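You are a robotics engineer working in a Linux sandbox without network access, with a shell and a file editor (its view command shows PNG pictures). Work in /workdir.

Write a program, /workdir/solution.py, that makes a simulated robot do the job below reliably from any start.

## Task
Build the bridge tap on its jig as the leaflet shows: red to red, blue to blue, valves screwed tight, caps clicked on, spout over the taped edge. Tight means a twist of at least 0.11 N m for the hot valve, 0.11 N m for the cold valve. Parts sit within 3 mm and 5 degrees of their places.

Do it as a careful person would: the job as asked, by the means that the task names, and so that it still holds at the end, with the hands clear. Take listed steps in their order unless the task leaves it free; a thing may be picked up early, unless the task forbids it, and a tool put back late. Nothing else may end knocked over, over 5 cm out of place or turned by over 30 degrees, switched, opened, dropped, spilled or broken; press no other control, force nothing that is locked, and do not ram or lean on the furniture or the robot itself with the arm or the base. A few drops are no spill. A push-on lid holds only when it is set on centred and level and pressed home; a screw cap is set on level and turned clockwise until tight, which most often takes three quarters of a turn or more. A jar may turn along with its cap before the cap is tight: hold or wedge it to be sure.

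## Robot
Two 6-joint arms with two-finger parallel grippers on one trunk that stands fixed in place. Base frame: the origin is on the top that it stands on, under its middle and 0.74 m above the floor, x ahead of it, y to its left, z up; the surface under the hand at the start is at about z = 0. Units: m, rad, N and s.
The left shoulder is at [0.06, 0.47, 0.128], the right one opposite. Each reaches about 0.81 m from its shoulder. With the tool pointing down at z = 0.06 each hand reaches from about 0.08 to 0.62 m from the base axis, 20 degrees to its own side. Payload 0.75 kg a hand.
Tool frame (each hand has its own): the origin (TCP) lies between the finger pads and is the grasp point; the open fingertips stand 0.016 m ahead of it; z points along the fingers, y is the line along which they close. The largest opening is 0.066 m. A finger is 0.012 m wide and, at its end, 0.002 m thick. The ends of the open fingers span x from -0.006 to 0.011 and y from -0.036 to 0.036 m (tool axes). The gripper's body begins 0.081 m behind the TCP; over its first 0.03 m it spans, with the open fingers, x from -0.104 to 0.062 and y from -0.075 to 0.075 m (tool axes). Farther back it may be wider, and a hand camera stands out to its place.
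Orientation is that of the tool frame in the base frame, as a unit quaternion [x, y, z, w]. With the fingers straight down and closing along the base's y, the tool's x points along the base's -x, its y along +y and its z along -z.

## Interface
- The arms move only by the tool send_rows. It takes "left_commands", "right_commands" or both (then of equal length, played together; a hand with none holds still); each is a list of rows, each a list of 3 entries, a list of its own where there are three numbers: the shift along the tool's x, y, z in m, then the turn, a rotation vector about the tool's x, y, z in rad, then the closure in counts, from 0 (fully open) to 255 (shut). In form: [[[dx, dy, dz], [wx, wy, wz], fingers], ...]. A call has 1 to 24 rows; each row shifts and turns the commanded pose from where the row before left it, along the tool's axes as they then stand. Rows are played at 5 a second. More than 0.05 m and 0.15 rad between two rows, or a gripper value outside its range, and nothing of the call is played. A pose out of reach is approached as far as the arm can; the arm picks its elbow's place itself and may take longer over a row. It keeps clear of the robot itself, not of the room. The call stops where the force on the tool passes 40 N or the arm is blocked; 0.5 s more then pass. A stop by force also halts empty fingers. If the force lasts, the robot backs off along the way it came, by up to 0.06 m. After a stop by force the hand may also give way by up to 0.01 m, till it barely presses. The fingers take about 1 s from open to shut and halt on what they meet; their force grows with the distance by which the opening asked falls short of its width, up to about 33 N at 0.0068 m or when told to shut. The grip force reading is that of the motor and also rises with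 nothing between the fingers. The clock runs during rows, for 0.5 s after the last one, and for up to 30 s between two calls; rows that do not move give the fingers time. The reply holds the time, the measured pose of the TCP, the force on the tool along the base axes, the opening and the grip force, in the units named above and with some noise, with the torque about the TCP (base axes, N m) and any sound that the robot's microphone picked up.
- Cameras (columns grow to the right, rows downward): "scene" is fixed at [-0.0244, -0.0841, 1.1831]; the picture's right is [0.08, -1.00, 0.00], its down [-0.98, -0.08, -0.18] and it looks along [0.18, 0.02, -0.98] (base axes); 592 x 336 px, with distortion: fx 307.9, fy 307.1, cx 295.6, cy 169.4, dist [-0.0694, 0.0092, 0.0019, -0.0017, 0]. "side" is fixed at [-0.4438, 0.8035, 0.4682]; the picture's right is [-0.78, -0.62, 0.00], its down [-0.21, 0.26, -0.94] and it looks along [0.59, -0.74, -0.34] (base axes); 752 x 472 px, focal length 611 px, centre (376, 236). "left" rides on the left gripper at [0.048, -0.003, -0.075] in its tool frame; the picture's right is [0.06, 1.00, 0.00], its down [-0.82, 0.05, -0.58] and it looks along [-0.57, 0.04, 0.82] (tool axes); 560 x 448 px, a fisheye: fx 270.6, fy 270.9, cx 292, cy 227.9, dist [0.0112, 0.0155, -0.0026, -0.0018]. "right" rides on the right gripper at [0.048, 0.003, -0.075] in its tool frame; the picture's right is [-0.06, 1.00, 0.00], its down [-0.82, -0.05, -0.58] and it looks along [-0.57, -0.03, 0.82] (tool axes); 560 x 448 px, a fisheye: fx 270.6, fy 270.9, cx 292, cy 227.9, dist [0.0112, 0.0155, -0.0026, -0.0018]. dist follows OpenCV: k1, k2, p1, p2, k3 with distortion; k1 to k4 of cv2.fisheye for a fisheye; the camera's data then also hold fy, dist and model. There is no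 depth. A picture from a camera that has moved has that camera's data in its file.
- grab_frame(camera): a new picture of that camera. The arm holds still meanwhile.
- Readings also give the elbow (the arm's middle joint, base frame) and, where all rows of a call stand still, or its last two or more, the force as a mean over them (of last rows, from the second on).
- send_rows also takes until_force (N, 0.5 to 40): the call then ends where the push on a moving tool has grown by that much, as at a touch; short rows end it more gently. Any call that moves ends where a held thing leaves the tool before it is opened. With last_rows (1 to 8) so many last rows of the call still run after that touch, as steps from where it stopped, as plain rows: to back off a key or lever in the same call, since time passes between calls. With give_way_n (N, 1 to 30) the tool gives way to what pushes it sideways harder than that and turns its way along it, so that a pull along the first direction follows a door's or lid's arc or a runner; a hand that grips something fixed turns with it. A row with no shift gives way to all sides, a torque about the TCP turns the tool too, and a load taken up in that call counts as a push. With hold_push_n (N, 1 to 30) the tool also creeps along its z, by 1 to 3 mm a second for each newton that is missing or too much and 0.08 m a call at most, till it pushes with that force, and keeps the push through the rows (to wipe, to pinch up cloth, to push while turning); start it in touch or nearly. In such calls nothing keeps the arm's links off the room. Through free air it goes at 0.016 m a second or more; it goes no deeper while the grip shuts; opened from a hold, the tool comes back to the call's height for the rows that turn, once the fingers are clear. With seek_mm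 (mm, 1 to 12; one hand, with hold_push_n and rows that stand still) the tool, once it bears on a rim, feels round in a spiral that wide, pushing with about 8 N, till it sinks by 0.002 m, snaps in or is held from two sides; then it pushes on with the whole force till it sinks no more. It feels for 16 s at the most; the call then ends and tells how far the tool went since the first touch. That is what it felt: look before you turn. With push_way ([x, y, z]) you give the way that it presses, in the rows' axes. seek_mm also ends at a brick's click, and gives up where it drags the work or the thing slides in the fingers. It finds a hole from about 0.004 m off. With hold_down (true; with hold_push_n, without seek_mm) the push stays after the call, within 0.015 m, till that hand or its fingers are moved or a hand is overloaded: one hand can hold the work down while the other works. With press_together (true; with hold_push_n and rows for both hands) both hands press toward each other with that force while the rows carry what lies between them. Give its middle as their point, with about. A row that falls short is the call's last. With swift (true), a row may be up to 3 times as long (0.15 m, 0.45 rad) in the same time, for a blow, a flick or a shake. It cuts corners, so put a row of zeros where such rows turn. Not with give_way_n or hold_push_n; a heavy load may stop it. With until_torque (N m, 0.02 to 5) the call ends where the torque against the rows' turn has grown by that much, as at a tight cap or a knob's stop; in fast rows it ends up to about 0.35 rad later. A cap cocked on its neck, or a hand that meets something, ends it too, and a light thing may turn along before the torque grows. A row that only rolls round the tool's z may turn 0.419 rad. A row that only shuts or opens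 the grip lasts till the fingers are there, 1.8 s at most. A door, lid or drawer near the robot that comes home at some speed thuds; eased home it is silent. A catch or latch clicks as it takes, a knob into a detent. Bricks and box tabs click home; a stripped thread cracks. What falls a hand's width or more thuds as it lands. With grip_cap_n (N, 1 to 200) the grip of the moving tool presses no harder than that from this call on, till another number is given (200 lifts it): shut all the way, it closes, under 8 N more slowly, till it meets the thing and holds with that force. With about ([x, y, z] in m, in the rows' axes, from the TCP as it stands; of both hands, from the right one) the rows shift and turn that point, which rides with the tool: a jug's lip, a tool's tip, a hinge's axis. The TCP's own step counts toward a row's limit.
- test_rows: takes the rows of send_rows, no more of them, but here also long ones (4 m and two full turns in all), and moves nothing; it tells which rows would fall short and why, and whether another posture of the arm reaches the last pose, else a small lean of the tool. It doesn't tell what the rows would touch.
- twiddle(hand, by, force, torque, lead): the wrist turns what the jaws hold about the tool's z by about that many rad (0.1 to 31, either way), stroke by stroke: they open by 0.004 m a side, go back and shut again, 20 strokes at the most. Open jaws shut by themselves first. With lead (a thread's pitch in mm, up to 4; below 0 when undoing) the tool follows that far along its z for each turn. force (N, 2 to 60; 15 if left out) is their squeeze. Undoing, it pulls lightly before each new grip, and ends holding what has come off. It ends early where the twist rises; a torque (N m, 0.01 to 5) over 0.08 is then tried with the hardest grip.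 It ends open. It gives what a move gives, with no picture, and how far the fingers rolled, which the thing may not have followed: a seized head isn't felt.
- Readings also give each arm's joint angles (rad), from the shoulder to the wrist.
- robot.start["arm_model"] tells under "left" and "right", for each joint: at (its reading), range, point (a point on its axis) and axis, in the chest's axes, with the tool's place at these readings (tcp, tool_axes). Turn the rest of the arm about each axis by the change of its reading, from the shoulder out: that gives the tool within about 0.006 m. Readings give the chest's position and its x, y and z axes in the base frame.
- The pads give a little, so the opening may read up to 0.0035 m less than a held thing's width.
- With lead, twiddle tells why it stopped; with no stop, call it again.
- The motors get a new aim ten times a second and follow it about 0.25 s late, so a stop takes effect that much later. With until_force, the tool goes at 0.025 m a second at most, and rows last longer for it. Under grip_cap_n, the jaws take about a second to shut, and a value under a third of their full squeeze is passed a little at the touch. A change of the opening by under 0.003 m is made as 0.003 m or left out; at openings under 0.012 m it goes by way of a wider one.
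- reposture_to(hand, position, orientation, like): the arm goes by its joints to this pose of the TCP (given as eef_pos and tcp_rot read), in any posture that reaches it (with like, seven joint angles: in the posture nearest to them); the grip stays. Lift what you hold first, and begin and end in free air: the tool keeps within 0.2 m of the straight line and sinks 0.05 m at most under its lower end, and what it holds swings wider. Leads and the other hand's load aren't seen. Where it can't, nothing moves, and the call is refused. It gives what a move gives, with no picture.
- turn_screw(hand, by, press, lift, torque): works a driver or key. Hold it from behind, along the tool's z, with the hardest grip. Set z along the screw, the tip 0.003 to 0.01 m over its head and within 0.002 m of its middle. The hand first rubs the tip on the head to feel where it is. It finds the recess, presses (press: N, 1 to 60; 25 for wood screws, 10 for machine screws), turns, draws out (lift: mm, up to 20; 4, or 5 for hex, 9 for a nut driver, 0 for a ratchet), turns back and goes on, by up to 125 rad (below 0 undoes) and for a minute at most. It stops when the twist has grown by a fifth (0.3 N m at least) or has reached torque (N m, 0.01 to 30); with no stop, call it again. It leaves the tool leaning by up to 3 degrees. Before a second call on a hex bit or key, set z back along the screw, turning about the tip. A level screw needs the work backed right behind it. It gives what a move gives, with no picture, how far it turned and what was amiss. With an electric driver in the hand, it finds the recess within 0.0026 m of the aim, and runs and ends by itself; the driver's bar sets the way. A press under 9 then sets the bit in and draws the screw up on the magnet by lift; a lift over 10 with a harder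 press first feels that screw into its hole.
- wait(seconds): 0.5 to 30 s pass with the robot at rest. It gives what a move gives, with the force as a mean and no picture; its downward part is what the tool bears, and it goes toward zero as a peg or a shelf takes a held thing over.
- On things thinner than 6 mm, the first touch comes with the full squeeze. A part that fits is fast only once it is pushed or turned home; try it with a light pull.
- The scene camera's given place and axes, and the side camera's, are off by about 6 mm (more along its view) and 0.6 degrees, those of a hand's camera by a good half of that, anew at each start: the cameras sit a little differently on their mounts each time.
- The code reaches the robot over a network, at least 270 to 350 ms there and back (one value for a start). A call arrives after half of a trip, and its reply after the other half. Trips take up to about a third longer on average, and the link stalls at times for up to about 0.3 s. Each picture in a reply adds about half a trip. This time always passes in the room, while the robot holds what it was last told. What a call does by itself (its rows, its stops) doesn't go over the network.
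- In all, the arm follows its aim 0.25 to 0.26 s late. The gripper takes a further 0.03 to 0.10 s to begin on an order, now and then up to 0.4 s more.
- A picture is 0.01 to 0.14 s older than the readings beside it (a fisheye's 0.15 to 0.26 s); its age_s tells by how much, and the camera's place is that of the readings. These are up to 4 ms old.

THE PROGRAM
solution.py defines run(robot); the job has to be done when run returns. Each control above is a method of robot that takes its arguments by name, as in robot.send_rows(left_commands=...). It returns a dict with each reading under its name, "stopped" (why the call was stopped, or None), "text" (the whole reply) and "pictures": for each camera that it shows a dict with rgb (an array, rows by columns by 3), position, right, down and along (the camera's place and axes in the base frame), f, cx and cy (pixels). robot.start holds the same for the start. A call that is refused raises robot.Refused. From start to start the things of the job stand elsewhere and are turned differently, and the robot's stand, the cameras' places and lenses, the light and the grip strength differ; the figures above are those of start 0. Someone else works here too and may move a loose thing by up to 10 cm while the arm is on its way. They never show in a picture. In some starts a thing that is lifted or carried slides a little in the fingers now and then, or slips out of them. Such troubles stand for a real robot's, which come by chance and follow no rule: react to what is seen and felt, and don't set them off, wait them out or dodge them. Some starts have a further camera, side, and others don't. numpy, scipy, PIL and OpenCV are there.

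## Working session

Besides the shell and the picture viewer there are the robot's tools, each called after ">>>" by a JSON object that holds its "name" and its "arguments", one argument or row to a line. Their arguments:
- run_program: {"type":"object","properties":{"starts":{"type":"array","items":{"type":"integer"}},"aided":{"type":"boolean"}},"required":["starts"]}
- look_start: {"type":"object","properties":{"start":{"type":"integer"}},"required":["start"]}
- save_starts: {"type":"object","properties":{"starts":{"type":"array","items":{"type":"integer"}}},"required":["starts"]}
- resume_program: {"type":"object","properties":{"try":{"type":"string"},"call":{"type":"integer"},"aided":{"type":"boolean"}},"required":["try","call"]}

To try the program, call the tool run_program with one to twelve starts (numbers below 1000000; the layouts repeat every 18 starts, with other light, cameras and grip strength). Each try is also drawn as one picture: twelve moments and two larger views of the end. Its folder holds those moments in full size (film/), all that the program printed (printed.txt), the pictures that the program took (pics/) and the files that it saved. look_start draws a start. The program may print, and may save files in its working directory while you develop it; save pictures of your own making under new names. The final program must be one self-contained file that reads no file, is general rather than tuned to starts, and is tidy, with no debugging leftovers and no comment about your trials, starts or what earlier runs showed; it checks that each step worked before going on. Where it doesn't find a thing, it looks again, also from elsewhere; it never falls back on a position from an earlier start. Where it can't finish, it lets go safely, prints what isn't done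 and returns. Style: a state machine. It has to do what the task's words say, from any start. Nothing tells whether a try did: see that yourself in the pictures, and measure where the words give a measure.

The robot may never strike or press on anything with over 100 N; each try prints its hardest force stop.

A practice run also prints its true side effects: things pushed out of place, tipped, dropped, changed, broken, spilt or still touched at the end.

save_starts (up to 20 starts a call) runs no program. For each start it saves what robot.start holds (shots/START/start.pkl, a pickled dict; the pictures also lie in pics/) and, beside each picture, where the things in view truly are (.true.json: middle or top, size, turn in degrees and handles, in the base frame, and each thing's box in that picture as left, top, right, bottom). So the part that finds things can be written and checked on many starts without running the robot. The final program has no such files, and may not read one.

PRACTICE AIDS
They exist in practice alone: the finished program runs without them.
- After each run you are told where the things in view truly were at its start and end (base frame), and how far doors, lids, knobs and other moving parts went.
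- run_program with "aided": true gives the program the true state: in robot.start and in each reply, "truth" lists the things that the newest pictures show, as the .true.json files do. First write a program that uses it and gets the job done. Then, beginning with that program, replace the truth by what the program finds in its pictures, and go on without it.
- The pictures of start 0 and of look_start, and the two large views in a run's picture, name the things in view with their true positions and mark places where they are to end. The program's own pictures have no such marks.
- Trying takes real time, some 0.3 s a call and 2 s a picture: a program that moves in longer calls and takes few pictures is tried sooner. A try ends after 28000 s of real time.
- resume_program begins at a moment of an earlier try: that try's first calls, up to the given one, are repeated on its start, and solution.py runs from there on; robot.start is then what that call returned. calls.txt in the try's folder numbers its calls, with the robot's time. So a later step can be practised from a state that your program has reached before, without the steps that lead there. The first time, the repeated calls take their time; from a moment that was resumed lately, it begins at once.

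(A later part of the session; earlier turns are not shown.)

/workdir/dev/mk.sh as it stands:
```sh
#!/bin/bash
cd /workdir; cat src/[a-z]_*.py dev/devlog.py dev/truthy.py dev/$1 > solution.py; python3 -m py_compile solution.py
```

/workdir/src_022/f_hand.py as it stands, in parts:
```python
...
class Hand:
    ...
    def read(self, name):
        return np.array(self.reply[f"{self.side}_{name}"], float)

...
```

```bash
cd /workdir && sed -n 1,420p src/k_job.py
```

```text
# ---------------------------------------------------------------- the job, as a state machine

JIG_VIEWS = [(-0.03, 0.12, 0.26, -60, 10, 0), (0.02, 0.17, 0.25, -60, 10, -65), (-0.08, 0.06, 0.25, -60, 15, -100),
             (-0.05, 0.0, 0.2, -20, 35, 0), (0.03, 0.03, 0.2, -70, 40, -10), (0.0, 0.07, 0.2, -100, 30, 20),
             (0.02, 0.12, 0.25, -70, 0, 50), (-0.1, 0.15, 0.25, -50, -5, 0)]
HOVER = 0.025
THREAD = 6 * np.pi
STROKE = 5 * np.pi / 3
TIGHT = 0.26
WRENCH_OPENING = 0.036
ROUGH, LEVEL, FINE = (1.0, 3.0, 2.0, 3.0), (1.0, 0.8, 2.0, 3.0), (0.4, 2.0, 1.0, 1.5)
PATIENCE = 7
PROBES = [(0, 0), (0, 0), (1, 0), (-1, 0), (0, 1), (0, -1)]
PARKING = [(0.28, 0.52, 0.3), (0.2, 0.68, 0.3)]


class Job:
    """Each state is a method that does one thing, checks it and gives the next state."""

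    def __init__(self, robot):
        self.robot, self.room = robot, Room()
        self.room.put("table", TABLE_PIECES)
        self.room.put("fixtures", FIXED_PIECES)
        self.hands = [Hand(robot, side, self.room) for side in ("left", "right")]
        for hand in self.hands:
            self.room.put(hand, FOOT_PIECES, frame(hand.linkage.shoulder))
        self.steps, self.parts, self.furniture = leaflet_steps(), [], {}
        self.hand, self.step, self.scene_error = self.hands[0], self.steps[0], np.eye(4)
        self.jig = self.move = self.held = self.seat = self.aim = self.lost = None
        self.unseen, self.boards, self.probes, self.second_look, self.second_try = [], [], [], False, False

    def run(self, state=None):
        state = state or self.overview
        while state:
            try:
                state = state()
            except Trouble as trouble:
                state = self.recover if self.count(trouble) else self.give_up

    def count(self, trouble):
        print(f"{self.step.name}: {trouble}")
        self.step.troubles += 1
        return self.step.troubles < PATIENCE

    # ---- what is known

    @property
    def part(self):
        return self.step.part

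    def place(self, part, pose):
        part.pose = pose
        self.room.put(part, part.kind.pieces, pose)

    def remember(self, part, sure):
        part.sure = sure
        self.parts.append(part)
        self.place(part, part.pose)
        return part

    def forget(self, part):
        self.parts.remove(part)
        self.room.drop(part)

    def seated(self):
        return [step.part for step in self.steps if step.done]

    def loose(self, step):
        """The loose parts that would surely do for a step, the plainest first, and how many such steps are left."""
        wanted = (step.kind, step.colour)
        parts = [part for part in self.parts if (part.kind, part.colour) == wanted and part.sure and part not in self.seated()]
        return (sorted(parts, key=lambda part: -part.merit),
                sum((other.kind, other.colour) == wanted and not other.done for other in self.steps))

    def missing(self):
        """The kinds of which too few parts are known."""
        short = [step.kind for step, (parts, count) in zip(self.steps, map(self.loose, self.steps)) if len(parts) < count]
        return list(dict.fromkeys(short))

    def take_stock(self, sightings, level):
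        """Notes each sighting unless a plainer one speaks against it; it is sure if its merit is over the level."""
        for part in sorted(sightings, key=lambda part: -part.merit):
            rivals = list(filter(part.clashes, self.parts))
            free = self.room.gaps(np.append(part.middle, 0)[None, None], ["table", *self.parts])[0] > 0
            if free and all(rival.merit < part.merit and rival not in self.seated() for rival in rivals):
                for rival in rivals:
                    self.forget(rival)
                self.remember(part, part.merit > level or any(rival.sure and rival.kind is part.kind for rival in rivals))

    def hosts(self):
        return ["jig"] + [part for part in self.seated() if part.kind is BODY or over(part.pose, self.jig @ self.step.seat)]

    def assembly(self):
        shape = JIG
        for part in self.seated():
            shape = shape.joined(part.kind.shape, inverse(self.jig) @ part.pose)
        return shape

    # ---- moving the hands

    def park(self, hand, place=PARKING[0]):
        goal = tool_pose(np.array(place) * [1, np.sign(hand.linkage.shoulder[1]), 1], 0)
        if length(hand.pose[:3, 3] - goal[:3, 3]) > 0.03:
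            hand.travel(goal, rest=0)

    def use(self, hand):
        for other in self.hands:
            if other is not hand:
                self.park(other)
        self.hand = hand
        return hand

    def look_at(self, point, distance, slant=0.0, without=()):
        """Brings a hand's camera to where it sees a point; after a trouble the choice of the place varies."""
        chance = np.random.default_rng(self.step.troubles)
        choices = [(price + 0.4 * (hand is not self.hand) + min(self.step.troubles, 1) * chance.random(), hand, pose)
                   for each in self.hands for price, hand, pose in viewpoints(each, point, distance, slant, ["table", *without])]
        for _, hand, pose in sorted(choices, key=lambda choice: choice[0])[:6]:
            if self.use(hand).way_to(pose):
                if hand.closure:
                    hand.set_opening(FULL_OPENING)
                hand.travel(pose)
                return True
        return False

    def look_at_part(self, part, slant, without=()):
        return self.look_at(part.middle, 0.145 + 1.4 * part.kind.span, slant, [part, *without])

    # ---- states: getting to know the table

    def overview(self):
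        """Finds the large things in the picture from above, with both arms out of the way."""
        for hand in self.hands:
            self.park(hand, PARKING[self.step.troubles % 2])
        view = View(self.robot.grab_frame(camera="scene")["pictures"]["scene"])
        view.pose = self.scene_error @ view.told
        for name in FURNITURE if self.jig is None else ["parts board"]:
            shape, middle, spots, yaws, pieces = FURNITURE[name]
            pose, score = find_furniture(view, shape, middle, spots, yaws)
            if score > 0.55:
                self.furniture[name] = pose
                self.room.put(name, pieces, pose)
        if len(self.furniture) < len(FURNITURE):
            raise Trouble("the jig, the parts board or the leaflet is not to be seen")
        if SPOUT in self.missing():
            self.take_stock([find_standing_spout(view, self.furniture["parts board"], self.lost is not None)],
                            np.inf if self.lost else -np.inf)
        large = [kind for kind in (BODY, SPOUT) if kind in self.missing()]
        self.take_stock(find_parts(view, TABLE_SPOTS, large, self.lost)[:3], np.inf)
        return self.calibrate if self.jig is None else self.start_search()

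    def calibrate(self):
        calibration = Calibration(self.hands, self.furniture["jig"])
        for hand in self.hands:
            self.use(hand)
            side = np.sign(hand.linkage.shoulder[1])
            for x, y, z, yaw, tilt, roll in JIG_VIEWS:
                pose = tool_pose(apply(calibration.jig, (x, side * y, z)), side * yaw * DEG, tilt * DEG, side * roll * DEG)
                if hand.way_to(pose):
                    hand.travel(pose)
                    view = hand.look()
                    if len(calibration.mounts[hand]) < 2:
                        calibration.add_fingers(hand, view)
                    calibration.add_jig(hand, view, JIG)
        if min(map(len, calibration.sightings.values())) < 4:
            raise Trouble("the hands' cameras do not find the jig")
        self.jig = calibration.jig
        self.scene_error = self.jig @ inverse(self.furniture["jig"])
        for name, pose in self.furniture.items():
            self.furniture[name] = self.scene_error @ pose
            self.room.put(name, FURNITURE[name][-1], self.furniture[name])
        for part in self.parts:
            self.place(part, self.scene_error @ part.pose)
        return self.start_search()

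    def start_search(self):
        """While parts are unknown, the hands keep as high over the table as a small part stands."""
        self.unseen = resting_spots(self.hands, [0])
        self.boards = resting_spots(self.hands, [BOARD_TOP, PARTS_BOARD_TOP]) if self.lost else []
        self.room.put("table", TABLE_PIECES, shift(z=0.025))
        return self.search

    def hunches(self):
        """The doubtful sightings that may be of a missing part; in the end, one of another kind may be too."""
        missing = self.missing()
        parts = [part for part in self.parts if not part.sure and (part.kind in missing or missing and not len(self.unseen))]
        return sorted(parts, key=lambda part: (part.kind not in missing, -part.merit))

    def search(self):
        """Looks at one more stretch of the table, near where a part was lost first, till all the parts are known."""
        spots, lost = self.unseen, self.lost
        if any(lost or not len(spots) or part.kind is BODY for part in self.hunches()):
            return self.examine
        if not self.missing() or not len(spots) + len(self.boards):
            return self.choose
        if not len(spots):
            spots, self.boards = self.boards, []
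        apart = np.linalg.norm(spots[:, None] - spots, axis=2)
        worth = np.exp(-np.linalg.norm((spots - lost.middle)[:, :2], axis=1) / 0.08) if lost else np.ones(len(spots))
        best = (np.exp(-(apart / 0.13) ** 4) @ worth).argmax()
        left = apart[best] > 0.03
        if self.look_at(spots[best] + 0.01 * UP, 0.3):
            view = self.hand.look()
            clear = shown(view, self.room, spots, ["table"])
            kinds = self.missing() if lost else list(dict.fromkeys(SMALL_KINDS + self.missing()))
            self.take_stock(find_parts(view, spots[clear], kinds, lost), np.inf if lost else SURE)
            left &= ~clear
        self.unseen = spots[left]
        return self.search

    def examine(self):
        """Takes a close look at a doubtful sighting; what shows there replaces it."""
        part = self.hunches()[0]
        seen = self.look_at_part(part, (42 if part.kind.toppled(part.pose) else 30) * DEG)
        self.forget(part)
        if seen:
            view, sightings = self.hand.look(), []
            if part.kind in SMALL_KINDS:
                level = apply(part.pose, part.kind.balls[:, :3])[:, 2].min()
                spots = grid((-0.02, 0.02), (-0.02, 0.02), 0.02) + [*part.middle[:2], level * (level > 0.012)]
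                sightings = find_parts(view, spots, SMALL_KINDS, self.lost)
            self.take_stock([each for each in (appraise(view, part, 12), *sightings) if each.merit > LIKELY], LIKELY)
        return self.search

    # ---- states: fetching a part

    def choose(self):
        self.room.put("table", TABLE_PIECES)
        for part in [part for part in self.parts if not part.sure]:
            self.forget(part)
        left = [step for step in self.steps if not step.done]
        if not left:
            return self.finish
        self.step, lost, self.lost = left[0], self.lost, None
        parts, count = self.loose(self.step)
        self.step.part = max(parts[:count], key=lambda part: part.pose[1, 3], default=None)
        if self.part is None:
            if lost and over(lost.pose, self.jig @ self.step.seat, 0.025):
                self.step.part = self.remember(lost, True)
            raise Trouble("the part is not to be seen")
        return self.plan

    def plan(self):
        self.step.moves += 1
        if self.step.moves > 2 * PATIENCE:
            raise Trouble("the part gets no nearer to its place")
        self.move = plan_move(self.hands, self.part, self.jig @ self.step.seat, self.step.entry, self.hosts())
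        return self.approach

    def approach(self):
        """Goes to stand off the part and measures it from there."""
        hand, part = self.use(self.move.hand), self.part
        hand.set_opening(self.move.opening)
        hand.travel(part.pose @ self.move.grip @ shift(z=-STAND_OFF))
        view = hand.look()
        pose, fit = sight_resting(view, part)
        if part.kind is CAP or part.kind is HANDLE and any(step.troubles for step in self.steps if step.kind is HANDLE):
            pose, fit = right_way_up(view, Part(part.kind, pose), fit)
        if fit.score < 0.68 * part.kind.clarity:
            raise Trouble("the part is not where it was")
        if part.kind is BODY and band_contrast(view, pose) < -0.1:
            pose = pose @ about_z(np.pi)
        if part.colour and {"red": 1, "blue": -1}[part.colour] * view.tint(apply(pose, part.kind.mark)) < -0.15:
            raise Trouble("the part has the other colour")
        moved = np.linalg.norm(apply(pose, part.kind.balls[:, :3]) - apply(part.pose, part.kind.balls[:, :3]), axis=1).max()
        self.place(part, pose)
        return self.grasp if moved < 0.016 else self.plan

    def grasp(self):
        hand, part = self.hand, self.part
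        goal = part.pose @ self.move.grip
        hand.glide(goal @ shift(z=-0.021), 0.01)
        hand.settle(goal @ shift(z=-0.021), PINCH, ROUGH, 2)
        hand.glide(shift(z=0.001) @ goal, 0.007)
        if length(hand.settle(goal, PINCH, LEVEL, 5)) > 0.005:
            raise Trouble("the fingers do not get round the part")
        self.held = inverse(hand.pose) @ part.pose
        self.held[1, 3] -= apply(self.held, UP * self.move.pinch.height)[1]
        hand.set_opening(0)
        self.check_grip()
        self.room.drop(part)
        self.hold(self.held)
        self.lift(0.042)
        self.check_grip()
        self.second_try = self.step.fast = self.step.tight = False
        return self.bring if self.move.final else self.set_down

    def lift(self, rise):
        """Raises the held part by so much, or till it is clear of what takes it if it is over its seat."""
        pose, seat = self.hand.pose @ self.held, self.jig @ self.step.seat
        self.hand.back_off(max(seat[2, 3] + self.step.entry + HOVER - pose[2, 3], 0.002) if over(pose, seat) else rise, UP)

    def gripping(self):
        return self.hand.closure == 255 and -5 * MM < self.hand.opening - self.move.pinch.width < 3.5 * MM

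    def carrying(self):
        return bool(self.hand.load) and self.gripping() and not self.clicked()

    def check_grip(self):
        if not self.gripping():
            raise Trouble("the part is not between the fingers")

    def hold(self, held):
        balls = self.part.kind.balls
        self.held, self.hand.load = held, [np.column_stack([apply(held, balls[:, :3]), balls[:, 3]])]

    def look_at_held(self):
        self.check_grip()
        view, height = self.hand.look(), (self.hand.pose @ self.held - self.move.goal)[2, 3]
        screens = [(self.assembly(), inverse(view.pose) @ shift(z=-0.002) @ self.jig)]
        held, fit = sight_held(view, self.hand, self.part.kind, self.held, height, screens)
        if fit.score < 0.55 * self.part.kind.clarity:
            raise Trouble("the part has shifted in the fingers")
        self.hold(held)
        return view

    def goal_tool(self, goal):
        """The tool's pose that has the held part at a goal, turned as planned as far as the part's symmetry allows."""
        spin, period = spin_of(self.move.goal_grip @ self.held), self.part.kind.symmetry
        return goal @ about_z(np.round(spin / period) * period if period else spin) @ inverse(self.held)

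    def set_down(self):
        """Sets the part down on a free spot, to take it anew from there."""
        hand, part, toppled = self.hand, self.part, self.part.kind.toppled(self.part.pose)
        hand.travel(shift(z=0.03) @ self.goal_tool(self.move.goal))
        self.look_at_held()
        goal = self.goal_tool(self.move.goal)
        hand.glide(shift(z=0.008) @ goal, 0.01)
        hand.settle(goal, PINCH, (4.0, 0.8, 2.0, 5.0), 4)
        self.let_go()
        self.place(part, self.move.goal @ about_z(spin_of(inverse(self.move.goal) @ part.pose)))
        return self.doubt() if toppled else self.plan

    def let_go(self):
        hand = self.hand
        self.place(self.part, hand.pose @ self.held)
        hand.load = []
        hand.relax()
        hand.set_opening(self.move.goal_opening)
        hand.back_off(0.012, UP)
        hand.back_off(STAND_OFF - 0.01)

    # ---- states: putting a part on

    def bring(self):
        hand, step = self.hand, self.step
        hand.travel(shift(z=step.entry + HOVER) @ self.goal_tool(self.jig @ step.seat))
        self.probes = list(PROBES)
        return self.align

    def align(self):
        hand, step = self.hand, self.step
        view = self.look_at_held()
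        screens = [(step.kind.shape, inverse(hand.mount) @ self.held)]
        self.seat = sight_assembly(view, self.assembly(), self.jig, self.jig @ step.seat, screens)[0] @ step.seat
        x, y = self.probes.pop(0)
        ahead = unit((hand.pose[:3, 0] + hand.pose[:3, 2]) * [1, 1, 0])
        self.aim = frame(MM * (x * ahead + y * np.cross(UP, ahead))) @ self.goal_tool(self.seat)
        hand.glide(shift(z=step.entry + 0.007) @ self.aim, 0.008)
        hand.settle(shift(z=step.entry + 0.004) @ self.aim, self.held[:3, 3], FINE, 6)
        return self.enter

    def height(self):
        """How far the held part's foot is above its seat."""
        return (self.hand.pose @ self.held)[2, 3] - self.seat[2, 3]

    def entered(self):
        return self.height() < self.step.entry - 0.0035

    def enter(self):
        hand, step = self.hand, self.step
        for depth in (0.007, 0.006):
            hand.settle(shift(z=step.entry - depth) @ self.aim, self.held[:3, 3], FINE, 1)
            if self.entered():
                break
        else:
            if step.kind is not CAP:
                hand.press(8, seek_mm=3)
        if self.clicked():
            return self.release
        self.look_at_held()
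        upright = angle_between((hand.pose @ self.held)[:3, 2], UP) < 5 * DEG or self.height() < step.entry - 0.009
        return self.insert if self.entered() and upright else self.withdraw

    def withdraw(self):
        self.check_grip()
        self.hand.back_off(max(self.step.entry + HOVER - self.height(), 0.002), UP)
        if not self.probes:
            raise Trouble("the part does not go on")
        return self.align

    def insert(self):
        hand, step = self.hand, self.step
        self.aim, stride = self.goal_tool(self.seat), 0.009
        while self.height() > step.rest + 0.005:
            before = self.height()
            hand.glide(shift(z=max(before - stride, step.rest + 0.001)) @ self.aim, 0.006)
            stride = 0.016
            if self.height() > before - 0.002:
                break
        for force in (12, 21, 29) if step.kind is CAP else (5, 12):
            if self.clicked():
                break
            hand.press(force)
            if step.kind is not CAP and self.height() < step.rest + 0.002:
                break
        if force > 5:
            hand.press(1)
        if self.clicked():
            return self.release
        self.look_at_held()
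        if self.height() > max(step.rest + 0.0035, min(step.entry - 0.012, 0.012)):
            return self.withdraw
        if step.kind in (HANDLE, SPOUT):
            hand.settle(shift(z=self.height()) @ self.goal_tool(self.seat), self.held[:3, 3], (1.0, 2.0, 2.0, 0.7), 2)
        return self.release

    def release(self):
```

```bash
cd /workdir && sed -n 420,630p src/k_job.py
```

```text
    def release(self):
        self.let_go()
        return self.revisit if self.step.kind is SPOUT else self.check

    def clicked(self):
        """Whether the cap of this step has been heard to snap home."""
        return self.step.kind is CAP and any("snap" in sound or "click" in sound for hand in self.hands for sound in hand.sounds)

    def click(self):
        """Presses a cap home with the shut fingers."""
        top = apply(self.jig @ self.step.seat, UP * CAP.height)
        hand, goal, way_out = plan_descent(self.hands, top + 0.022 * UP, 0)
        self.use(hand).set_opening(0)
        hand.travel(way_out @ goal)
        goal = frame(self.drift(self.jig @ self.step.seat) - goal[:3, :3] @ (PINCH * [1, 0, 0])) @ goal
        hand.glide(shift(z=0.004) @ goal, 0.012)
        hand.settle(goal, PINCH, LEVEL, 3)
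        for force in (6, 20, 30, 30):
            if not self.clicked():
                hand.press(force)
        hand.glide(shift(z=0.006) @ goal, 0.012, rest=0)
        hand.glide(way_out @ goal, 0.012)
        hand.set_opening(WRENCH_OPENING)
        if not self.clicked():
            raise Trouble("the cap does not click")
        return self.check

    def drift(self, seat):
        """How far a seat lies, as seen from here, from where it is taken to be."""
        view = self.hand.look()
        screens = [(self.part.kind.shape, inverse(view.pose) @ self.part.pose)]
        jig = sight_assembly(view, self.assembly(), self.jig, seat, screens)[0]
        return (jig @ inverse(self.jig) @ seat - seat)[:3, 3]

    def screw(self):
        seat = self.jig @ self.step.seat
        place = apply(seat, (0, 0, 0.035))
        hand, goal, way_out = plan_descent(self.hands, place, WRENCH_OPENING)
        self.use(hand).set_opening(WRENCH_OPENING)
        hand.travel(way_out @ goal)
        goal = frame(self.drift(seat)) @ goal
        hand.glide(shift(z=0.006) @ goal, 0.012)

        def rolled():
            return spin_of(inverse(goal) @ hand.pose)

        turned, start = 0.0, -STROKE / 2
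        for _ in range(9):
            hand.roll(start - rolled(), 0.41)
            hand.settle(goal @ about_z(rolled()), (0, 0, 0.012), (0.7, 0.8, 1.0, 20), 4)
            hand.set_opening(0)
            if not 0.016 < hand.opening < 0.024:
                raise Trouble("the fingers do not find the valve's flats")
            on_flats, before = hand.opening < 0.0195, rolled()
            quick = float(np.clip(THREAD - 2.5 - turned, 0, STROKE / 2 - before))
            stop = hand.roll(quick, 0.41, until_torque=0.08) or hand.roll(STROKE / 2 - before - quick, 0.08, until_torque=0.08)
            turned += rolled() - before
            tight = bool(stop) and on_flats and self.tighten()
            flats = rolled()
            hand.set_opening(WRENCH_OPENING)
            if tight:
                break
            start = -STROKE / 2 + (flats + (not on_flats) * np.pi / 6 + STROKE / 2 + 0.15) % (np.pi / 3) - 0.15
        else:
            raise Trouble("the valve does not come tight")
        self.step.tight = True
        self.place(self.part, seat @ about_z(heading(hand.pose) + np.pi / 2 - heading(seat)))
        hand.roll(-rolled(), 0.41)
        hand.glide(shift(z=0.006) @ goal, 0.012, rest=0)
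        hand.glide(way_out @ goal, 0.012)
        return self.check

    def tighten(self):
        """Turns on by small steps; tells whether the twist has risen to well over what counts as tight."""
        hand, twists = self.hand, [0.0]
        for count in range(12):
            hand.roll(0.035, 0.035)
            twists.append(hand.read("wrist_torque")[2])
            if min(twists[-2:]) > TIGHT - 0.04 and max(twists) > TIGHT + 0.02 or twists[-1] > TIGHT + 0.08:
                return True
            if count > 3 and max(twists[-2:]) < 0.1:
                break
        return False

    def check(self):
        """Measures how the part sits on its seat; a cap's click tells that it is home."""
        step, kind, seat = self.step, self.step.kind, self.jig @ self.step.seat
        if self.clicked():
            self.place(self.part, seat)
            return self.tick_off
        view, assembly = self.hand.look(), self.assembly()
        seat = seat if kind.symmetry else seat @ about_z(heading(self.part.pose) - heading(seat))
        jig, fit = sight_assembly(view, assembly, self.jig, seat, [(kind.shape, inverse(view.pose) @ seat)])
        there = jig @ inverse(self.jig) @ seat
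        pose, fit = sight_seated(view, kind, there, np.arange(0, step.entry + 0.004, 0.007), [(assembly, fit.pose)])
        offset = twist_of(inverse(there) @ pose)
        found, rise, spin = fit.score > 0.6 * kind.clarity, offset[2], wrap(offset[5], kind.symmetry or 2 * np.pi)
        if found:
            self.place(self.part, seat @ shift(z=max(rise, 0) * (rise > 2 * MM)) @ about_z(spin))
            step.fast |= kind in (VALVE, CAP) and rise < step.rest + 0.004
            if step.fast and not step.tight:
                return self.screw if kind is VALVE else self.click
            square = abs(spin) < 3.2 * DEG or kind not in (SPOUT, HANDLE) or kind is HANDLE and step.troubles > PATIENCE - 3
            if rise < 2 * MM and (step.tight or length(offset[3:5]) < 4.5 * DEG and square):
                return self.tick_off
        self.second_look = not self.second_look
        if self.second_look:
            return self.revisit
        if not found:
            return self.lose()
        step.tight = False
        return self.give_up if not self.count("the part does not sit right") else self.screw if step.fast else self.plan

    def tick_off(self):
        self.step.done, self.second_look = True, False
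        for hand in self.hands:
            hand.sounds = []
        return self.choose

    def revisit(self):
        """Gets another view of the seat, with the whole part in it."""
        if not self.look_at_part(Part(self.step.kind, self.jig @ self.step.seat), 40 * DEG, [self.part, *self.hosts()]):
            raise Trouble("no camera gets a view of the seat")
        return self.check

    # ---- states: after a trouble, and at the end

    def doubt(self):
        """Has the part looked at closely, since it may have rolled or tipped."""
        self.lost, self.step.part = self.part, None
        self.lost.sure = False
        return self.start_search()

    def lose(self):
        """Gives the part's place up and has it searched for."""
        if self.part:
            self.forget(self.part)
        self.lost = self.part or Part(self.step.kind, self.jig, self.step.colour)
        self.step.part = None
        return self.overview if self.step.kind in (BODY, SPOUT) else self.start_search()

    def recover(self):
        """Tries once more with a part that is still held; else frees the hand and finds out where the part is."""
        if self.jig is None:
            return self.overview
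        if self.carrying():
            self.lift(0.02)
            self.second_try = not self.second_try
            return self.put_back if not self.second_try else self.bring if self.move.final else self.set_down
        self.free_hand()
        return self.revisit if self.part and over(self.part.pose, self.jig @ self.step.seat, 0.025) else self.lose()

    def free_hand(self):
        hand = self.hand
        if hand.load:
            self.place(self.part, hand.pose @ self.held)
            hand.load = []
        if hand.closure == 255:
            hand.set_opening(max(self.move.opening, min(hand.opening + 0.012, FULL_OPENING)))
        hand.back_off(STAND_OFF)

    def put_back(self):
        """Sets the held part down by touch, where it was taken from or else on a free spot."""
        hand, part = self.hand, self.part
        homes = [] if over(part.pose, self.jig @ self.step.seat) else [part.pose]
        spins = np.arange(0, 2 * np.pi - 0.01, part.kind.symmetry or np.pi / 4)
        for spot in homes + free_spots(self.room, part)[:60]:
            for goal in (spot @ about_z(spin) @ inverse(self.held) for spin in spins):
                joints = hand.joints_for(np.array([shift(z=0.012) @ goal, shift(z=0.045) @ goal]))
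                if joint_margin(joints).min() > 0 and hand.gaps(joints, self.move.opening).min() > 0 \
                        and hand.way_to(shift(z=0.045) @ goal):
                    hand.travel(shift(z=0.045) @ goal)
                    hand.glide(shift(z=0.018) @ goal, 0.008)
                    for force in (4, 4):
                        hand.press(force)
                    self.free_hand()
                    self.place(part, spot)
                    return self.doubt()
        raise Trouble("there is no place to set the part down")

    def give_up(self):
        print("Not done: " + ", ".join(step.name for step in self.steps if not step.done))
        try:
            if self.carrying():
                self.lift(0.02)
                self.put_back()
            else:
                self.free_hand()
        except Trouble as trouble:
            print(trouble)
        return self.finish

    def finish(self):
        for hand in self.hands:
            try:
                self.park(hand)
            except Trouble as trouble:
                print(trouble)


def run(robot):
    Job(robot).run()
```

```bash
cd /workdir && cat dev/fake.py && cat dev/aided.py && cat dev/devlog.py && cat dev/truthy.py
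```

```text
"""a kinematic stand-in for catching plain errors before a real run"""
import pickle,json,glob,sys,numpy as np,time
from scipy.spatial.transform import Rotation as Ro
G={'__name__':'sol'};exec(compile(open('/workdir/solution.py').read(),'solution.py','exec'),G)
class Fake:
    class Refused(Exception): pass
    def __init__(s,n):
        s.start=pickle.load(open(f'/workdir/shots/{n}/start.pkl','rb'));T={}
        for f in glob.glob(f'/workdir/shots/{n}/pics/*.true.json'):
            j=json.load(open(f))
            for t in (j if isinstance(j,list) else j['things']): T[(t['name'],tuple(t['centre']))]=t
        s.start['truth']=list(T.values());s.r=dict(s.start,stopped=None,pictures={});s.T={};s.M={};s.L={};s.turned=0
        for h in('left','right'):
            s.L[h]=G['Linkage'](s.start['arm_model'][h],np.array(s.start['chest position']))
            s.T[h]=A=s.L[h].forward(np.delete(s.r[h+'_joint angles'],2))
            p=s.start['pictures'][h];C=np.eye(4);C[:3,:3]=np.array([p['right'],p['down'],p['along']]).T;C[:3,3]=p['position'];s.M[h]=np.linalg.inv(A)@C
        s.q={h:s.L[h].solve(s.T[h]) for h in s.T}
    def send_rows(s,**k):
        job=JOB[0];stop=None;s.r.pop('heard',None)
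        for h in('left','right'):
            assert len(k.get(h+'_commands',[]))<=24
            for a,b,c in k.get(h+'_commands',[]):
                assert np.linalg.norm(a)<=0.05 and (np.linalg.norm(b)<=0.15 or (abs(b[2])<=0.419 and not any(a) and not any(b[:2])))
                D=np.eye(4);D[:3,:3]=Ro.from_rotvec(b).as_matrix();D[:3,3]=a;s.T[h]=s.T[h]@D;s.r['time']+=0.2
                q=s.L[h].solve(s.T[h]);P=next(x for x in job.hands if x.side==h).play;s.q[h]=np.clip(s.q[h],q-P,q+P)
                screwing=job.robot.tag.startswith('screw');s.turned*=screwing
                s.r[h+'_grip_width']=0.066*(1-c/255) if c<255 or job.robot.tag.startswith('click') else 0.0182 if screwing else job.move.pinch.width
                if screwing and c==255: s.turned+=b[2]
                s.r[h+'_wrist_torque']=[0,0,0.3*(s.turned>19)]
                if s.turned>19 and 'until_torque' in k: stop='torque';break
            if 'hold_push_n' in k and job.part.kind.name=='index cap': s.r['heard']='snap'
            if 'hold_push_n' in k and h+'_commands' in k and job.robot.tag.startswith('insert'): s.T[h]=G['shift'](z=job.step.rest-job.height())@s.L[h].forward(s.q[h]);s.q[h]=s.L[h].solve(s.T[h])
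            A=s.L[h].forward(s.q[h]);s.r[h+'_eef_pos']=A[:3,3].tolist();s.r[h+'_joint angles']=np.insert(s.q[h],2,0).tolist()
        return dict(s.r,stopped=stop)
    def wait(s,**k): return dict(s.r)
    def grab_frame(s,camera):
        p=dict(s.start['pictures'][camera])
        if camera in s.T:
            C=s.L[camera].forward(s.q[camera])@s.M[camera];p.update(position=C[:3,3].tolist(),right=C[:3,0].tolist(),down=C[:3,1].tolist(),along=C[:3,2].tolist())
        return dict(pictures={camera:p},truth=s.start['truth'])
JOB=[];_i=G['Job'].__init__
def init(self,robot): JOB.append(self);_i(self,robot)
G['Job'].__init__=init
G['_search']=lambda view,shape,guess,*a,**k:G['Fit'](guess,0.8,100)
G['Calibration'].add_fingers=lambda *a:None
G['Calibration'].add_jig=lambda s,h,*a:s.sightings[h].append(0)
G['sight_seated']=lambda v,k,seat,*a:(seat,G['Fit'](seat,0.8,100))
def fake_find(view,spots,kinds,toppled):
    return [p for p in G['true_parts'](JOB[0].robot.start['truth']) if p.kind in kinds and p.kind is not G['SPOUT'] and len(spots) and np.linalg.norm((spots-p.middle)[:,:2],axis=1).min()<0.02]
G['_find']=fake_find;G['appraise']=lambda v,p,s:G['Part'](p.kind,p.pose,p.colour,1.1);G['band_contrast']=lambda *a:0.3;G['View'].tint=lambda *a:0
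G['_seated']=G['sight_seated']
G['sight_seated']=lambda v,k,seat,*a:(G['SEATED'].append(np.zeros(6)) or seat,G['Fit'](seat,0.8,100))
if __name__=='__main__':
    import os;os.chdir('/tmp');t=time.time();G['run'](Fake(int(sys.argv[1])));print('cpu %.0f'%(time.time()-t))
def truth_near(job, kind, point):
    T = [t for t in job.robot.truth or [] if KINDS.get(t['name']) is kind]
    return min(T, key=lambda t: length(np.array(t['centre'][:2]) - point[:2]), default=None)
class DevJob(Job):
    def calibrate(self):
        r = super().calibrate()
        say('jig', self.jig[:3, 3] * 1e3, *[h.errors * 1e3 for h in self.hands]); say('furniture', {k: (v[:2, 3] * 1e3, round(heading(v) / DEG)) for k, v in self.furniture.items()})
        return r
    def take_stock(self, sightings, level):
        super().take_stock(sightings, level)
        for p in sightings:
            t = truth_near(self, p.kind, p.middle); d = length(np.array(t['centre'][:2]) - p.middle[:2]) * 1e3 if t else 999
            say(f'  #{LOG[-1]["n"]} SEEN {p.kind.name} {p.colour} {p.middle * 1e3} lean {lean_of(p.pose) / DEG:.0f} merit {p.merit:.2f}', 'kept' if p in self.parts else 'ignored', 'sure' if p.sure else '',
                '' if not self.robot.truth else f'true {d:.0f} mm {t["name"]} tilt {t["tilt"]}' if d < 30 else 'FALSE')
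    def enter(self):
        r = super().enter(); say('  entered', r.__name__, 'depth %.1f' % ((self.step.entry - self.height()) * 1e3), 'lean %.1f' % (angle_between((self.hand.pose @ self.held)[:3, 2], UP) / DEG)); return r
    def let_go(self):
        if self.move.final: say('  foot-seat', twist_of(inverse(self.seat) @ self.hand.pose @ self.held)[:3] * 1e3, 'lean %.1f' % (angle_between((self.hand.pose @ self.held)[:3, 2], UP) / DEG))
        super().let_go()
    def tighten(self):
        n = len(LOG); r = super().tighten(); say('  TIGHTEN', r, [e['r'][self.hand.side + '_wrist_torque'][2] for e in LOG[n:]], self.hand.opening); return r
    def count(self, trouble):
        say('  TROUBLE', trouble); return super().count(trouble)
    def check(self):
        s = self.part.pose; k = self.part.kind; r = super().check(); c = truth_near(self, k, s[:3, 3])
        say('  CHECK', 'seen', (SEATED[-1] * U6 if k is not CAP else 'click'), r.__name__, *(['TRUTH', c['name'], np.array(c['centre']) * 1e3, c['foot_top_z'], 'yaw', c['yaw'], 'tilt', c['tilt']] if c else []))
        return r
SEATED = []; _seated = sight_seated
def sight_seated(view, kind, seat, rises, screens):
    pose, fit = _seated(view, kind, seat, rises, screens); SEATED.append(twist_of(inverse(seat) @ pose)); return pose, fit
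_find = find_parts
def find_parts(view, spots, kinds, toppled):
    if hasattr(view, 'entry'): view.entry.update(spots=spots, kinds=[k.name for k in kinds], toppled=toppled and toppled.kind.name)
    n = len(LINES); t = time.process_time(); r = _find(view, spots, kinds, toppled); del LINES[n:]
    if hasattr(view, 'entry'): view.entry['fits'] = [dict(name=p.kind.name, pose=inverse(view.pose) @ p.pose, score=p.merit) for p in r]
    say(f'  #{LOG[-1]["n"]} view at', view.pose[:3, 3] * 1e3, len(spots), 'spots', len(kinds), 'kinds', '%.1f s' % (time.process_time() - t)); return r
def run(robot):
    job = resume(robot) if SNAP else DevJob(Spy(robot)); spy_states(job, [s for s in STATES if hasattr(job, s)])
    try: job.run(getattr(job, SNAP[0])) if SNAP else job.run()
    except Exception as e: say(traceback.format_exc()[-700:]); print('ENDED', job.robot.tag, repr(e))
    dump(jig=job.jig)


import pickle, time, traceback
np.set_printoptions(precision=1, suppress=True, linewidth=200)
LOG = []
U6 = np.array([1e3] * 3 + [1 / DEG] * 3)
class Spy:
    def __init__(self, robot):
        self._r = robot; self.start = robot.start; self.Refused = robot.Refused; self.truth = robot.start.get('truth'); self.n = 0; self.t = 0; self.tag = ''
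    def __getattr__(self, name):
        def f(**kw):
            r = getattr(self._r, name)(**kw); self.n += 1; self.t = r.get('time', self.t)
            if r.get('truth'): self.truth = r['truth']
            if name == 'grab_frame':
                p = dict(r['pictures'][kw['camera']]); p['png'] = cv2.imencode('.png', p.pop('rgb'))[1].tobytes()
                LOG.append(dict(n=self.n, kind='pic', cam=kw['camera'], pic=p, truth=r.get('truth'), tag=self.tag, fits=[]))
            else:
                LOG.append(dict(n=self.n, kind=name, kw=kw, tag=self.tag, truth=[{k: t.get(k) for k in ('name', 'centre', 'yaw', 'tilt', 'foot_top_z')} for t in r.get('truth') or []], r={k: v for k, v in r.items() if k not in ('pictures', 'truth')}))
                h = kw.get('hand') or ('left' if 'left_commands' in kw else 'right')
                extra = [l for l in r['text'].split('\n') if not l.startswith(('time', 'left_', 'right_', 'chest')) and 'joints allow' not in l]
                opts = {k: (np.round(v, 2).tolist() if k != 'hand' else v) for k, v in kw.items() if not k.endswith('commands') and k != 'push_way'}
                if extra or r['stopped'] or 'hold_push_n' in kw: say(f'  #{self.n} {opts} {extra} F={r[h + "_contact_force"]} w={r[h + "_grip_width"]} z={r[h + "_eef_pos"][2]}'.replace('; the commanded pose is now the measured one', ''))
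            return r
        return f
LINES = []
def say(*a): LINES.append(' '.join(map(str, a)))
_look = Hand.look
def _spy_look(self):
    v = _look(self); LOG[-1].update(pose=v.pose.copy(), joints=v.joints, opening=v.opening, mount=self.mount, errors=self.errors.copy()); v.entry = LOG[-1]; return v
Hand.look = _spy_look
_search = search_shape
def search_shape(view, shape, guess, doubt, radius, starts=None, screens=()):
    f = _search(view, shape, guess, doubt, radius, starts, screens)
    name = next((k.name for k in PINCHES if k.shape is shape), 'assembly')
    d = (view.pose @ f.pose)[:3, 3] - (view.pose @ guess)[:3, 3]
    if hasattr(view, 'entry'): view.entry['fits'].append(dict(name=name, pose=f.pose, guess=guess, score=f.score, doubt=doubt))
    say(f'  #{LOG[-1]["n"]} fit {name} {f.score:.2f} n={f.count} sur={f.surprise:.1f} d={d * 1e3} r={turn_vector((view.pose @ f.pose @ inverse(view.pose @ guess))[:3, :3]) / DEG}')
    return f
_settle = Hand.settle
def _spy_settle(self, goal, point, tolerance, tries=4):
    n = len(LOG); r0 = apply(self.pose, point) - apply(goal, point); r = _settle(self, goal, point, tolerance, tries)
    say(f'  settle {len(LOG) - n}x', r0 * 1e3, -r * 1e3, turn_vector(self.pose[:3, :3] @ goal[:3, :3].T) / DEG); return r
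Hand.settle = _spy_settle
def spy_states(job, names):
    for name in names:
        def wrap_state(f=getattr(job, name), name=name):
            def g():
                job.robot.tag = name + ':' + (job.step.name if job.step else ''); n = len(LINES); say(f'[{job.robot.n} t={job.robot.t:.0f}] {job.robot.tag}')
                SNAPS[job.robot.n] = (name, snapshot(job)); r = f()
                if name == 'plan': m = job.move; say(f'  {m.hand.side} tilt {angle_between(m.grip[:3, 2], -UP) / DEG:.0f}{"f" if m.grip[2, 0] > 0.01 else ""} price {m.price:.1f} final {m.final} w {m.pinch.width * 1e3:.0f}+{(m.opening - m.pinch.width) * 1e3:.0f}')
                if name == 'grasp': say(f'  width {job.hand.opening * 1e3:.1f} F {job.hand.read("contact_force")}')
                if len(LINES) == n + 1: LINES.pop()
                return r
            g.__name__ = name; return g
        setattr(job, name, wrap_state())
def dump(**extra):
    pickle.dump(dict(log=LOG, snaps=SNAPS, **extra), open('log.pkl', 'wb')); open('trace.txt', 'w').write('\n'.join(LINES) + '\n')
STATES = 'release tick_off overview examine put_back calibrate search choose plan approach grasp set_down bring align enter withdraw insert screw click check revisit recover inspect nudge give_up finish'.split()
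import io, base64
SNAPS = {}; SNAP = None
def pinches_of(k): return PINCHES[k] + [RIGHTING_PINCHES.get(k)]
class _P(pickle.Pickler):
    def persistent_id(self, o):
        if isinstance(o, Kind): return ('kind', o.name)
        if isinstance(o, Spy): return ('robot', '')
        if isinstance(o, Pinch): return next(('pinch', k.name, pinches_of(k).index(o)) for k in PINCHES if o in pinches_of(k))
        if isinstance(o, type) and globals().get(o.__name__) is o and o.__module__ == Kind.__module__: return ('class', o.__name__)
def snapshot(job):
    d = {k: v for k, v in job.__dict__.items() if not callable(v)}; b = io.BytesIO(); _P(b).dump(d); return b.getvalue()
def unsnap(data, spy):
    class U(pickle.Unpickler):
        def persistent_load(self, p): return next(k if p[0] == 'kind' else pinches_of(k)[p[2]] for k in PINCHES if k.name == p[1]) if p[0] in ('kind', 'pinch') else spy if p[0] == 'robot' else globals()[p[1]]
    return U(io.BytesIO(data)).load()
def resume(robot):
    spy = Spy(robot); spy.n = SNAP[2]; job = DevJob.__new__(DevJob); job.__dict__.update(unsnap(base64.b64decode(SNAP[1]), spy)); return job
KINDS = {'tap body': BODY, 'base flange': FLANGE, 'valve shroud': SHROUD, 'cross handle': HANDLE, 'bearing ring': RING, 'swan-neck spout': SPOUT, 'hot valve': VALVE, 'cold valve': VALVE, 'red index cap': CAP, 'blue index cap': CAP}
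def true_parts(T):
    out = []
    for t in T:
        k = KINDS.get(t['name']); F = shift(*t['centre'][:2]) @ about_z(t['yaw'] * DEG)
        if k is None: continue
        colour = 'red' if t['name'][:3] in ('hot', 'red') else 'blue' if t['name'][:4] in ('cold', 'blue') else None
        if k is BODY: F = F @ about_z(np.pi / 2)
        if k is VALVE: F = F @ shift(-0.031, 0, 0.0095) @ about_y(np.pi / 2)
        if k is SPOUT: F = F @ shift(0, 0.058, 0.0205) @ about_z(-np.pi / 2) @ about_y(3 * DEG)
        out.append(Part(k, F, colour))
    return out
def true_room(room, T):
    for t in T:
        F = shift(*t['centre'][:2]) @ about_z(t['yaw'] * DEG)
        if t['name'] == 'leaflet': room.put('leaflet', LEAFLET_PIECES, F @ about_z(np.pi / 2) @ shift(-0.097))
        if t['name'] == 'parts board': room.put('parts board', PARTS_BOARD_PIECES, F)
```

```bash
cd /workdir && dev/mk.sh aided.py && cd dev && ls ../shots | head -30 | tr '\n' ' ' && (timeout 500 python3 fake.py 3 2>&1 | tail -20); cd /workdir; cat src/[a-z]_*.py > /tmp/final.py; python3 - <<'E'
import ast,re,collections
s=open('/tmp/final.py').read();t=ast.parse(s)
words=collections.Counter(re.findall(r'[A-Za-z_][A-Za-z_0-9]*',s))
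defs=set()
for n in ast.walk(t):
    if isinstance(n,(ast.FunctionDef,ast.ClassDef)): defs.add(n.name)
    if isinstance(n,ast.Name) and isinstance(n.ctx,ast.Store): defs.add(n.id)
    if isinstance(n,ast.Attribute) and isinstance(n.ctx,ast.Store): defs.add(n.attr)
    if isinstance(n,ast.arg): defs.add(n.arg)
    if isinstance(n,ast.alias): defs.add(n.asname or n.name)
print('once:',[d for d in defs if words[d]==1])
loads=set()
for n in ast.walk(t):
    if isinstance(n,ast.Name) and isinstance(n.ctx,ast.Load): loads.add(n.id)
    if isinstance(n,ast.Attribute) and isinstance(n.ctx,ast.Load): loads.add(n.attr)
print('never loaded:',[d for d in defs if d not in loads])
import builtins
names={n.id for n in ast.walk(t) if isinstance(n,ast.Name) and isinstance(n.ctx,ast.Load)}
print('undefined:',[n for n in names if n not in defs and not hasattr(builtins,n)])
print('max line',max(map(len,s.split('\n'))), len(s))
E
```

```text
0 1 10 11 12 13 14 15 16 17 2 3 4 5 6 7 8 9 valve (red): the part is not to be seen
valve (red): the part is not to be seen
valve (red): the part is not to be seen
valve (red): the part is not to be seen
valve (red): the part is not to be seen
valve (red): the part is not to be seen
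valve (red): the part is not to be seen
Not done: valve (red), valve (blue), valve shroud (red), valve shroud (blue), cross handle (red), cross handle (blue), index cap (red), index cap (blue), bearing ring, spout
cpu 47
once: []
never loaded: ['__init__', '_']
undefined: ['refusal']
max line 130 106590
```

```bash
cd /workdir && grep -n "" runs/022_start88/trace.txt | sed -n 60,150p | cut -c1-190
```

```text
60:[90 t=261] search:base flange (red)
61:  #92 view at [582.8 297.8 304. ] 0 spots 6 kinds 0.0 s
62:[92 t=264] search:base flange (red)
63:  #96 view at [ 171.4 -556.1  309.5] 7 spots 6 kinds 0.1 s
64:[96 t=275] search:base flange (red)
65:  #100 view at [539.1 160.2 276.9] 0 spots 6 kinds 0.0 s
66:[100 t=287] search:base flange (red)
67:  #103 view at [615.3 510.  198. ] 3 spots 6 kinds 0.1 s
68:[103 t=296] search:base flange (red)
69:  #106 view at [186.7 419.  312.7] 3 spots 6 kinds 0.1 s
70:[106 t=304] search:base flange (red)
71:  #110 view at [ 603.6 -459.3  301.1] 3 spots 6 kinds 0.0 s
72:[110 t=316] search:base flange (red)
73:  #115 view at [594.2 200.4 297.6] 0 spots 6 kinds 0.0 s
74:[115 t=332] search:base flange (red)
75:  #118 view at [ 29.5 -61.  300. ] 2 spots 6 kinds 0.1 s
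76:[118 t=339] search:base flange (red)
77:  #123 view at [479.4 -31.5 333.6] 2 spots 6 kinds 0.5 s
78:  #123 SEEN valve shroud None [489.9 111.2  11.4] lean 0 merit 1.02 ignored  true 2 mm valve shroud tilt 0
79:  #123 SEEN valve red [ 370.1 -162.3    9.7] lean 90 merit 0.72 ignored  true 3 mm hot valve tilt 90
80:[123 t=356] search:base flange (red)
81:  #127 view at [463.6 332.2 281. ] 1 spots 6 kinds 0.1 s
82:[127 t=370] examine:base flange (red)
83:  #129 view at [283.4 186.  172.7] 9 spots 6 kinds 0.8 s
84:  #129 fit base flange 0.53 n=213 sur=0.5 d=[ 0.5  0.4 -0.3] r=[0. 0. 0.]
85:[129 t=376] plan:base flange (red)
86:  left tilt 10 price 0.7 final True w 50+15
87:[129 t=376] approach:base flange (red)
88:  #132 fit base flange 0.82 n=219 sur=1.4 d=[ 1.2 -1.5  1. ] r=[-0.1 -0.   0. ]
89:[132 t=384] grasp:base flange (red)
90:  settle 0x [-0.  -0.4  0.1] [-0.  -0.4  0.1] [0.1 0.1 0.1]
91:  settle 1x [-0.9  0.9 -1.1] [ 0.1 -0.2 -1.1] [-0.2  0.  -0.1]
92:  width 48.2 F [ 2.4 -3.3 -1.4]
93:[138 t=399] align:base flange (red)
94:  #139 fit base flange 0.78 n=207 sur=0.5 d=[ 0.4 -0.3  0.5] r=[-0.8 -0.1  0.1]
95:  #139 fit base flange 0.78 n=207 sur=2.6 d=[ 0.4 -0.3  6.4] r=[-0.8 -0.1  0.1]
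96:  #139 fit base flange 0.78 n=207 sur=5.0 d=[ 0.4 -0.4 12.4] r=[-0.8 -0.1  0.1]
97:  #139 fit assembly 0.86 n=167 sur=0.7 d=[0.7 0.1 0.3] r=[-0. -0. -0.]
98:  settle 5x [ 0.2 -1.   4.1] [-0.3 -0.4 -1. ] [0.2 0.3 0.1]
99:[145 t=409] enter:base flange (red)
100:  settle 1x [-0.3 -0.4 10. ] [ 0.  -0.5 -1.5] [1.1 0.9 0.1]
101:  #147 fit base flange 0.81 n=192 sur=0.8 d=[-0.4  0.9  0.3] r=[ 3.1  1.4 -0.2]
102:  #147 fit base flange 0.81 n=192 sur=2.6 d=[-0.4  0.8  6.3] r=[ 3.1  1.4 -0.2]
103:  #147 fit base flange 0.28 n=199 sur=3.9 d=[ 2.5 -4.   8.5] r=[-7.7 -4.5  0. ]
104:  entered insert depth 8.1 lean 4.8
105:[147 t=411] insert:base flange (red)
106:  #151 {'hold_push_n': 5} [] F=[-2.7, 2.1, 3.8] w=0.0479 z=0.0458
107:  #152 fit base flange 0.68 n=164 sur=0.2 d=[-0.1  0.1 -0. ] r=[-0.   0.3  0.1]
108:  #152 fit base flange 0.67 n=164 sur=2.4 d=[-0.1  0.1  5.9] r=[0.  0.3 0.2]
109:  #152 fit base flange 0.67 n=163 sur=4.7 d=[-0.1  0.1 11.8] r=[0.1 0.4 0.1]
110:  foot-seat [ 0.4 -0.5  0.7] lean 0.3
111:[156 t=426] check:base flange (red)
112:  #157 fit assembly 0.82 n=268 sur=0.9 d=[ 0.6 -0.1  0. ] r=[-0.1 -0.  -0. ]
113:  #157 fit base flange 0.77 n=154 sur=0.5 d=[-0.1  0.1 -0.5] r=[-0.7 -0.2  0. ]
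114:  #157 fit base flange 0.77 n=154 sur=1.9 d=[-0.2  0.2 -7.3] r=[-0.7 -0.1 -0. ]
115:  #157 fit base flange 0.35 n=184 sur=2.0 d=[-0.1  0.1 -7.3] r=[-1.1 -1.3 -0. ]
116:  #157 fit base flange 0.17 n=190 sur=0.6 d=[ 0.1 -0.2 -1.4] r=[ 0.5  0.4 -0. ]
117:  #157 fit base flange 0.23 n=206 sur=1.1 d=[ 0.1 -0.4  2.4] r=[ 1.   0.9 -0. ]
118:  #157 fit base flange 0.25 n=207 sur=1.3 d=[ 0.  -0.3 -4.4] r=[ 0.9  0.8 -0. ]
119:  #157 fit base flange 0.07 n=213 sur=0.7 d=[-0.4 -0.1 -1.5] r=[ 0.  -0.3  0. ]
120:  #157 fit base flange 0.08 n=204 sur=0.9 d=[-0.3 -0.3 -2.1] r=[ 0.8 -0.1 -0. ]
121:  CHECK seen [-0.1  0.1 -0.5 -0.7 -0.3  0. ] choose TRUTH base flange [340.  90.  38.] [0.03, 0.046] yaw 106.0 tilt 0
122:[157 t=426] choose:base flange (red)
123:  TROUBLE the part is not to be seen
124:[158 t=429] search:base flange (blue)
125:  #161 view at [207.1   9.  306.2] 277 spots 1 kinds 0.3 s
126:  #161 SEEN base flange None [202.7  26.5   7.8] lean 0 merit 0.80 ignored  FALSE
127:  #161 SEEN base flange None [215.4 188.1   8. ] lean 0 merit 0.78 kept  true 0 mm base flange tilt 0
128:[161 t=436] examine:base flange (blue)
129:  #163 view at [171.4 112.2 171. ] 9 spots 6 kinds 0.8 s
130:  #163 fit base flange 0.80 n=219 sur=0.5 d=[ 0.1  0.5 -0.3] r=[-0.  0.  0.]
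131:  #163 SEEN base flange None [215.4 188.6   7.7] lean 0 merit 1.03 kept sure true 1 mm base flange tilt 0
132:  #163 SEEN base flange None [215.4 188.6   7.8] lean 0 merit 1.03 ignored  true 1 mm base flange tilt 0
133:[163 t=440] plan:base flange (blue)
134:  left tilt 20 price 1.2 final True w 50+15
135:[163 t=440] approach:base flange (blue)
136:  #167 fit base flange 0.65 n=219 sur=0.5 d=[-0.3 -0.2 -0.3] r=[ 0.   0.1 -0.1]
137:[167 t=453] grasp:base flange (blue)
138:  settle 1x [ 0.2 -1.   0. ] [-0.2 -0.  -0.3] [ 0.1  0.1 -0.2]
139:  settle 1x [0.6 0.1 1.9] [ 0.5  0.1 -0.2] [ 0.6 -1.5 -0.6]
140:  width 49.0 F [-1.1  0.4 -1.8]
141:[175 t=473] align:base flange (blue)
142:  #176 fit base flange 0.78 n=190 sur=0.4 d=[0.1 0.2 0.6] r=[-0.2 -0.2 -0. ]
143:  #176 fit base flange 0.78 n=190 sur=2.6 d=[0.2 0.2 6.6] r=[-0.2 -0.2 -0. ]
144:  #176 fit base flange 0.28 n=209 sur=4.3 d=[ 0.9 -3.1  9.4] r=[-7.1 -3.9 -0. ]
145:  #176 fit assembly 0.85 n=109 sur=1.4 d=[ 0.4 -0.6  1. ] r=[ 0. -0. -0.]
146:  settle 6x [-0.7  0.2 -2. ] [ 0.5 -1.8  2.8] [-0.3 -0.6 -0.1]
147:[183 t=484] enter:base flange (blue)
148:  settle 1x [ 0.5 -1.8 13.8] [ 0.  -0.1  0.1] [ 1.2 -0.1 -0.1]
149:  #185 fit base flange 0.80 n=190 sur=0.1 d=[-0.   0.1 -0. ] r=[ 0.5  0.3 -0. ]
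150:  #185 fit base flange 0.80 n=190 sur=2.4 d=[-0.  0.  6.] r=[0.5 0.3 0. ]
```

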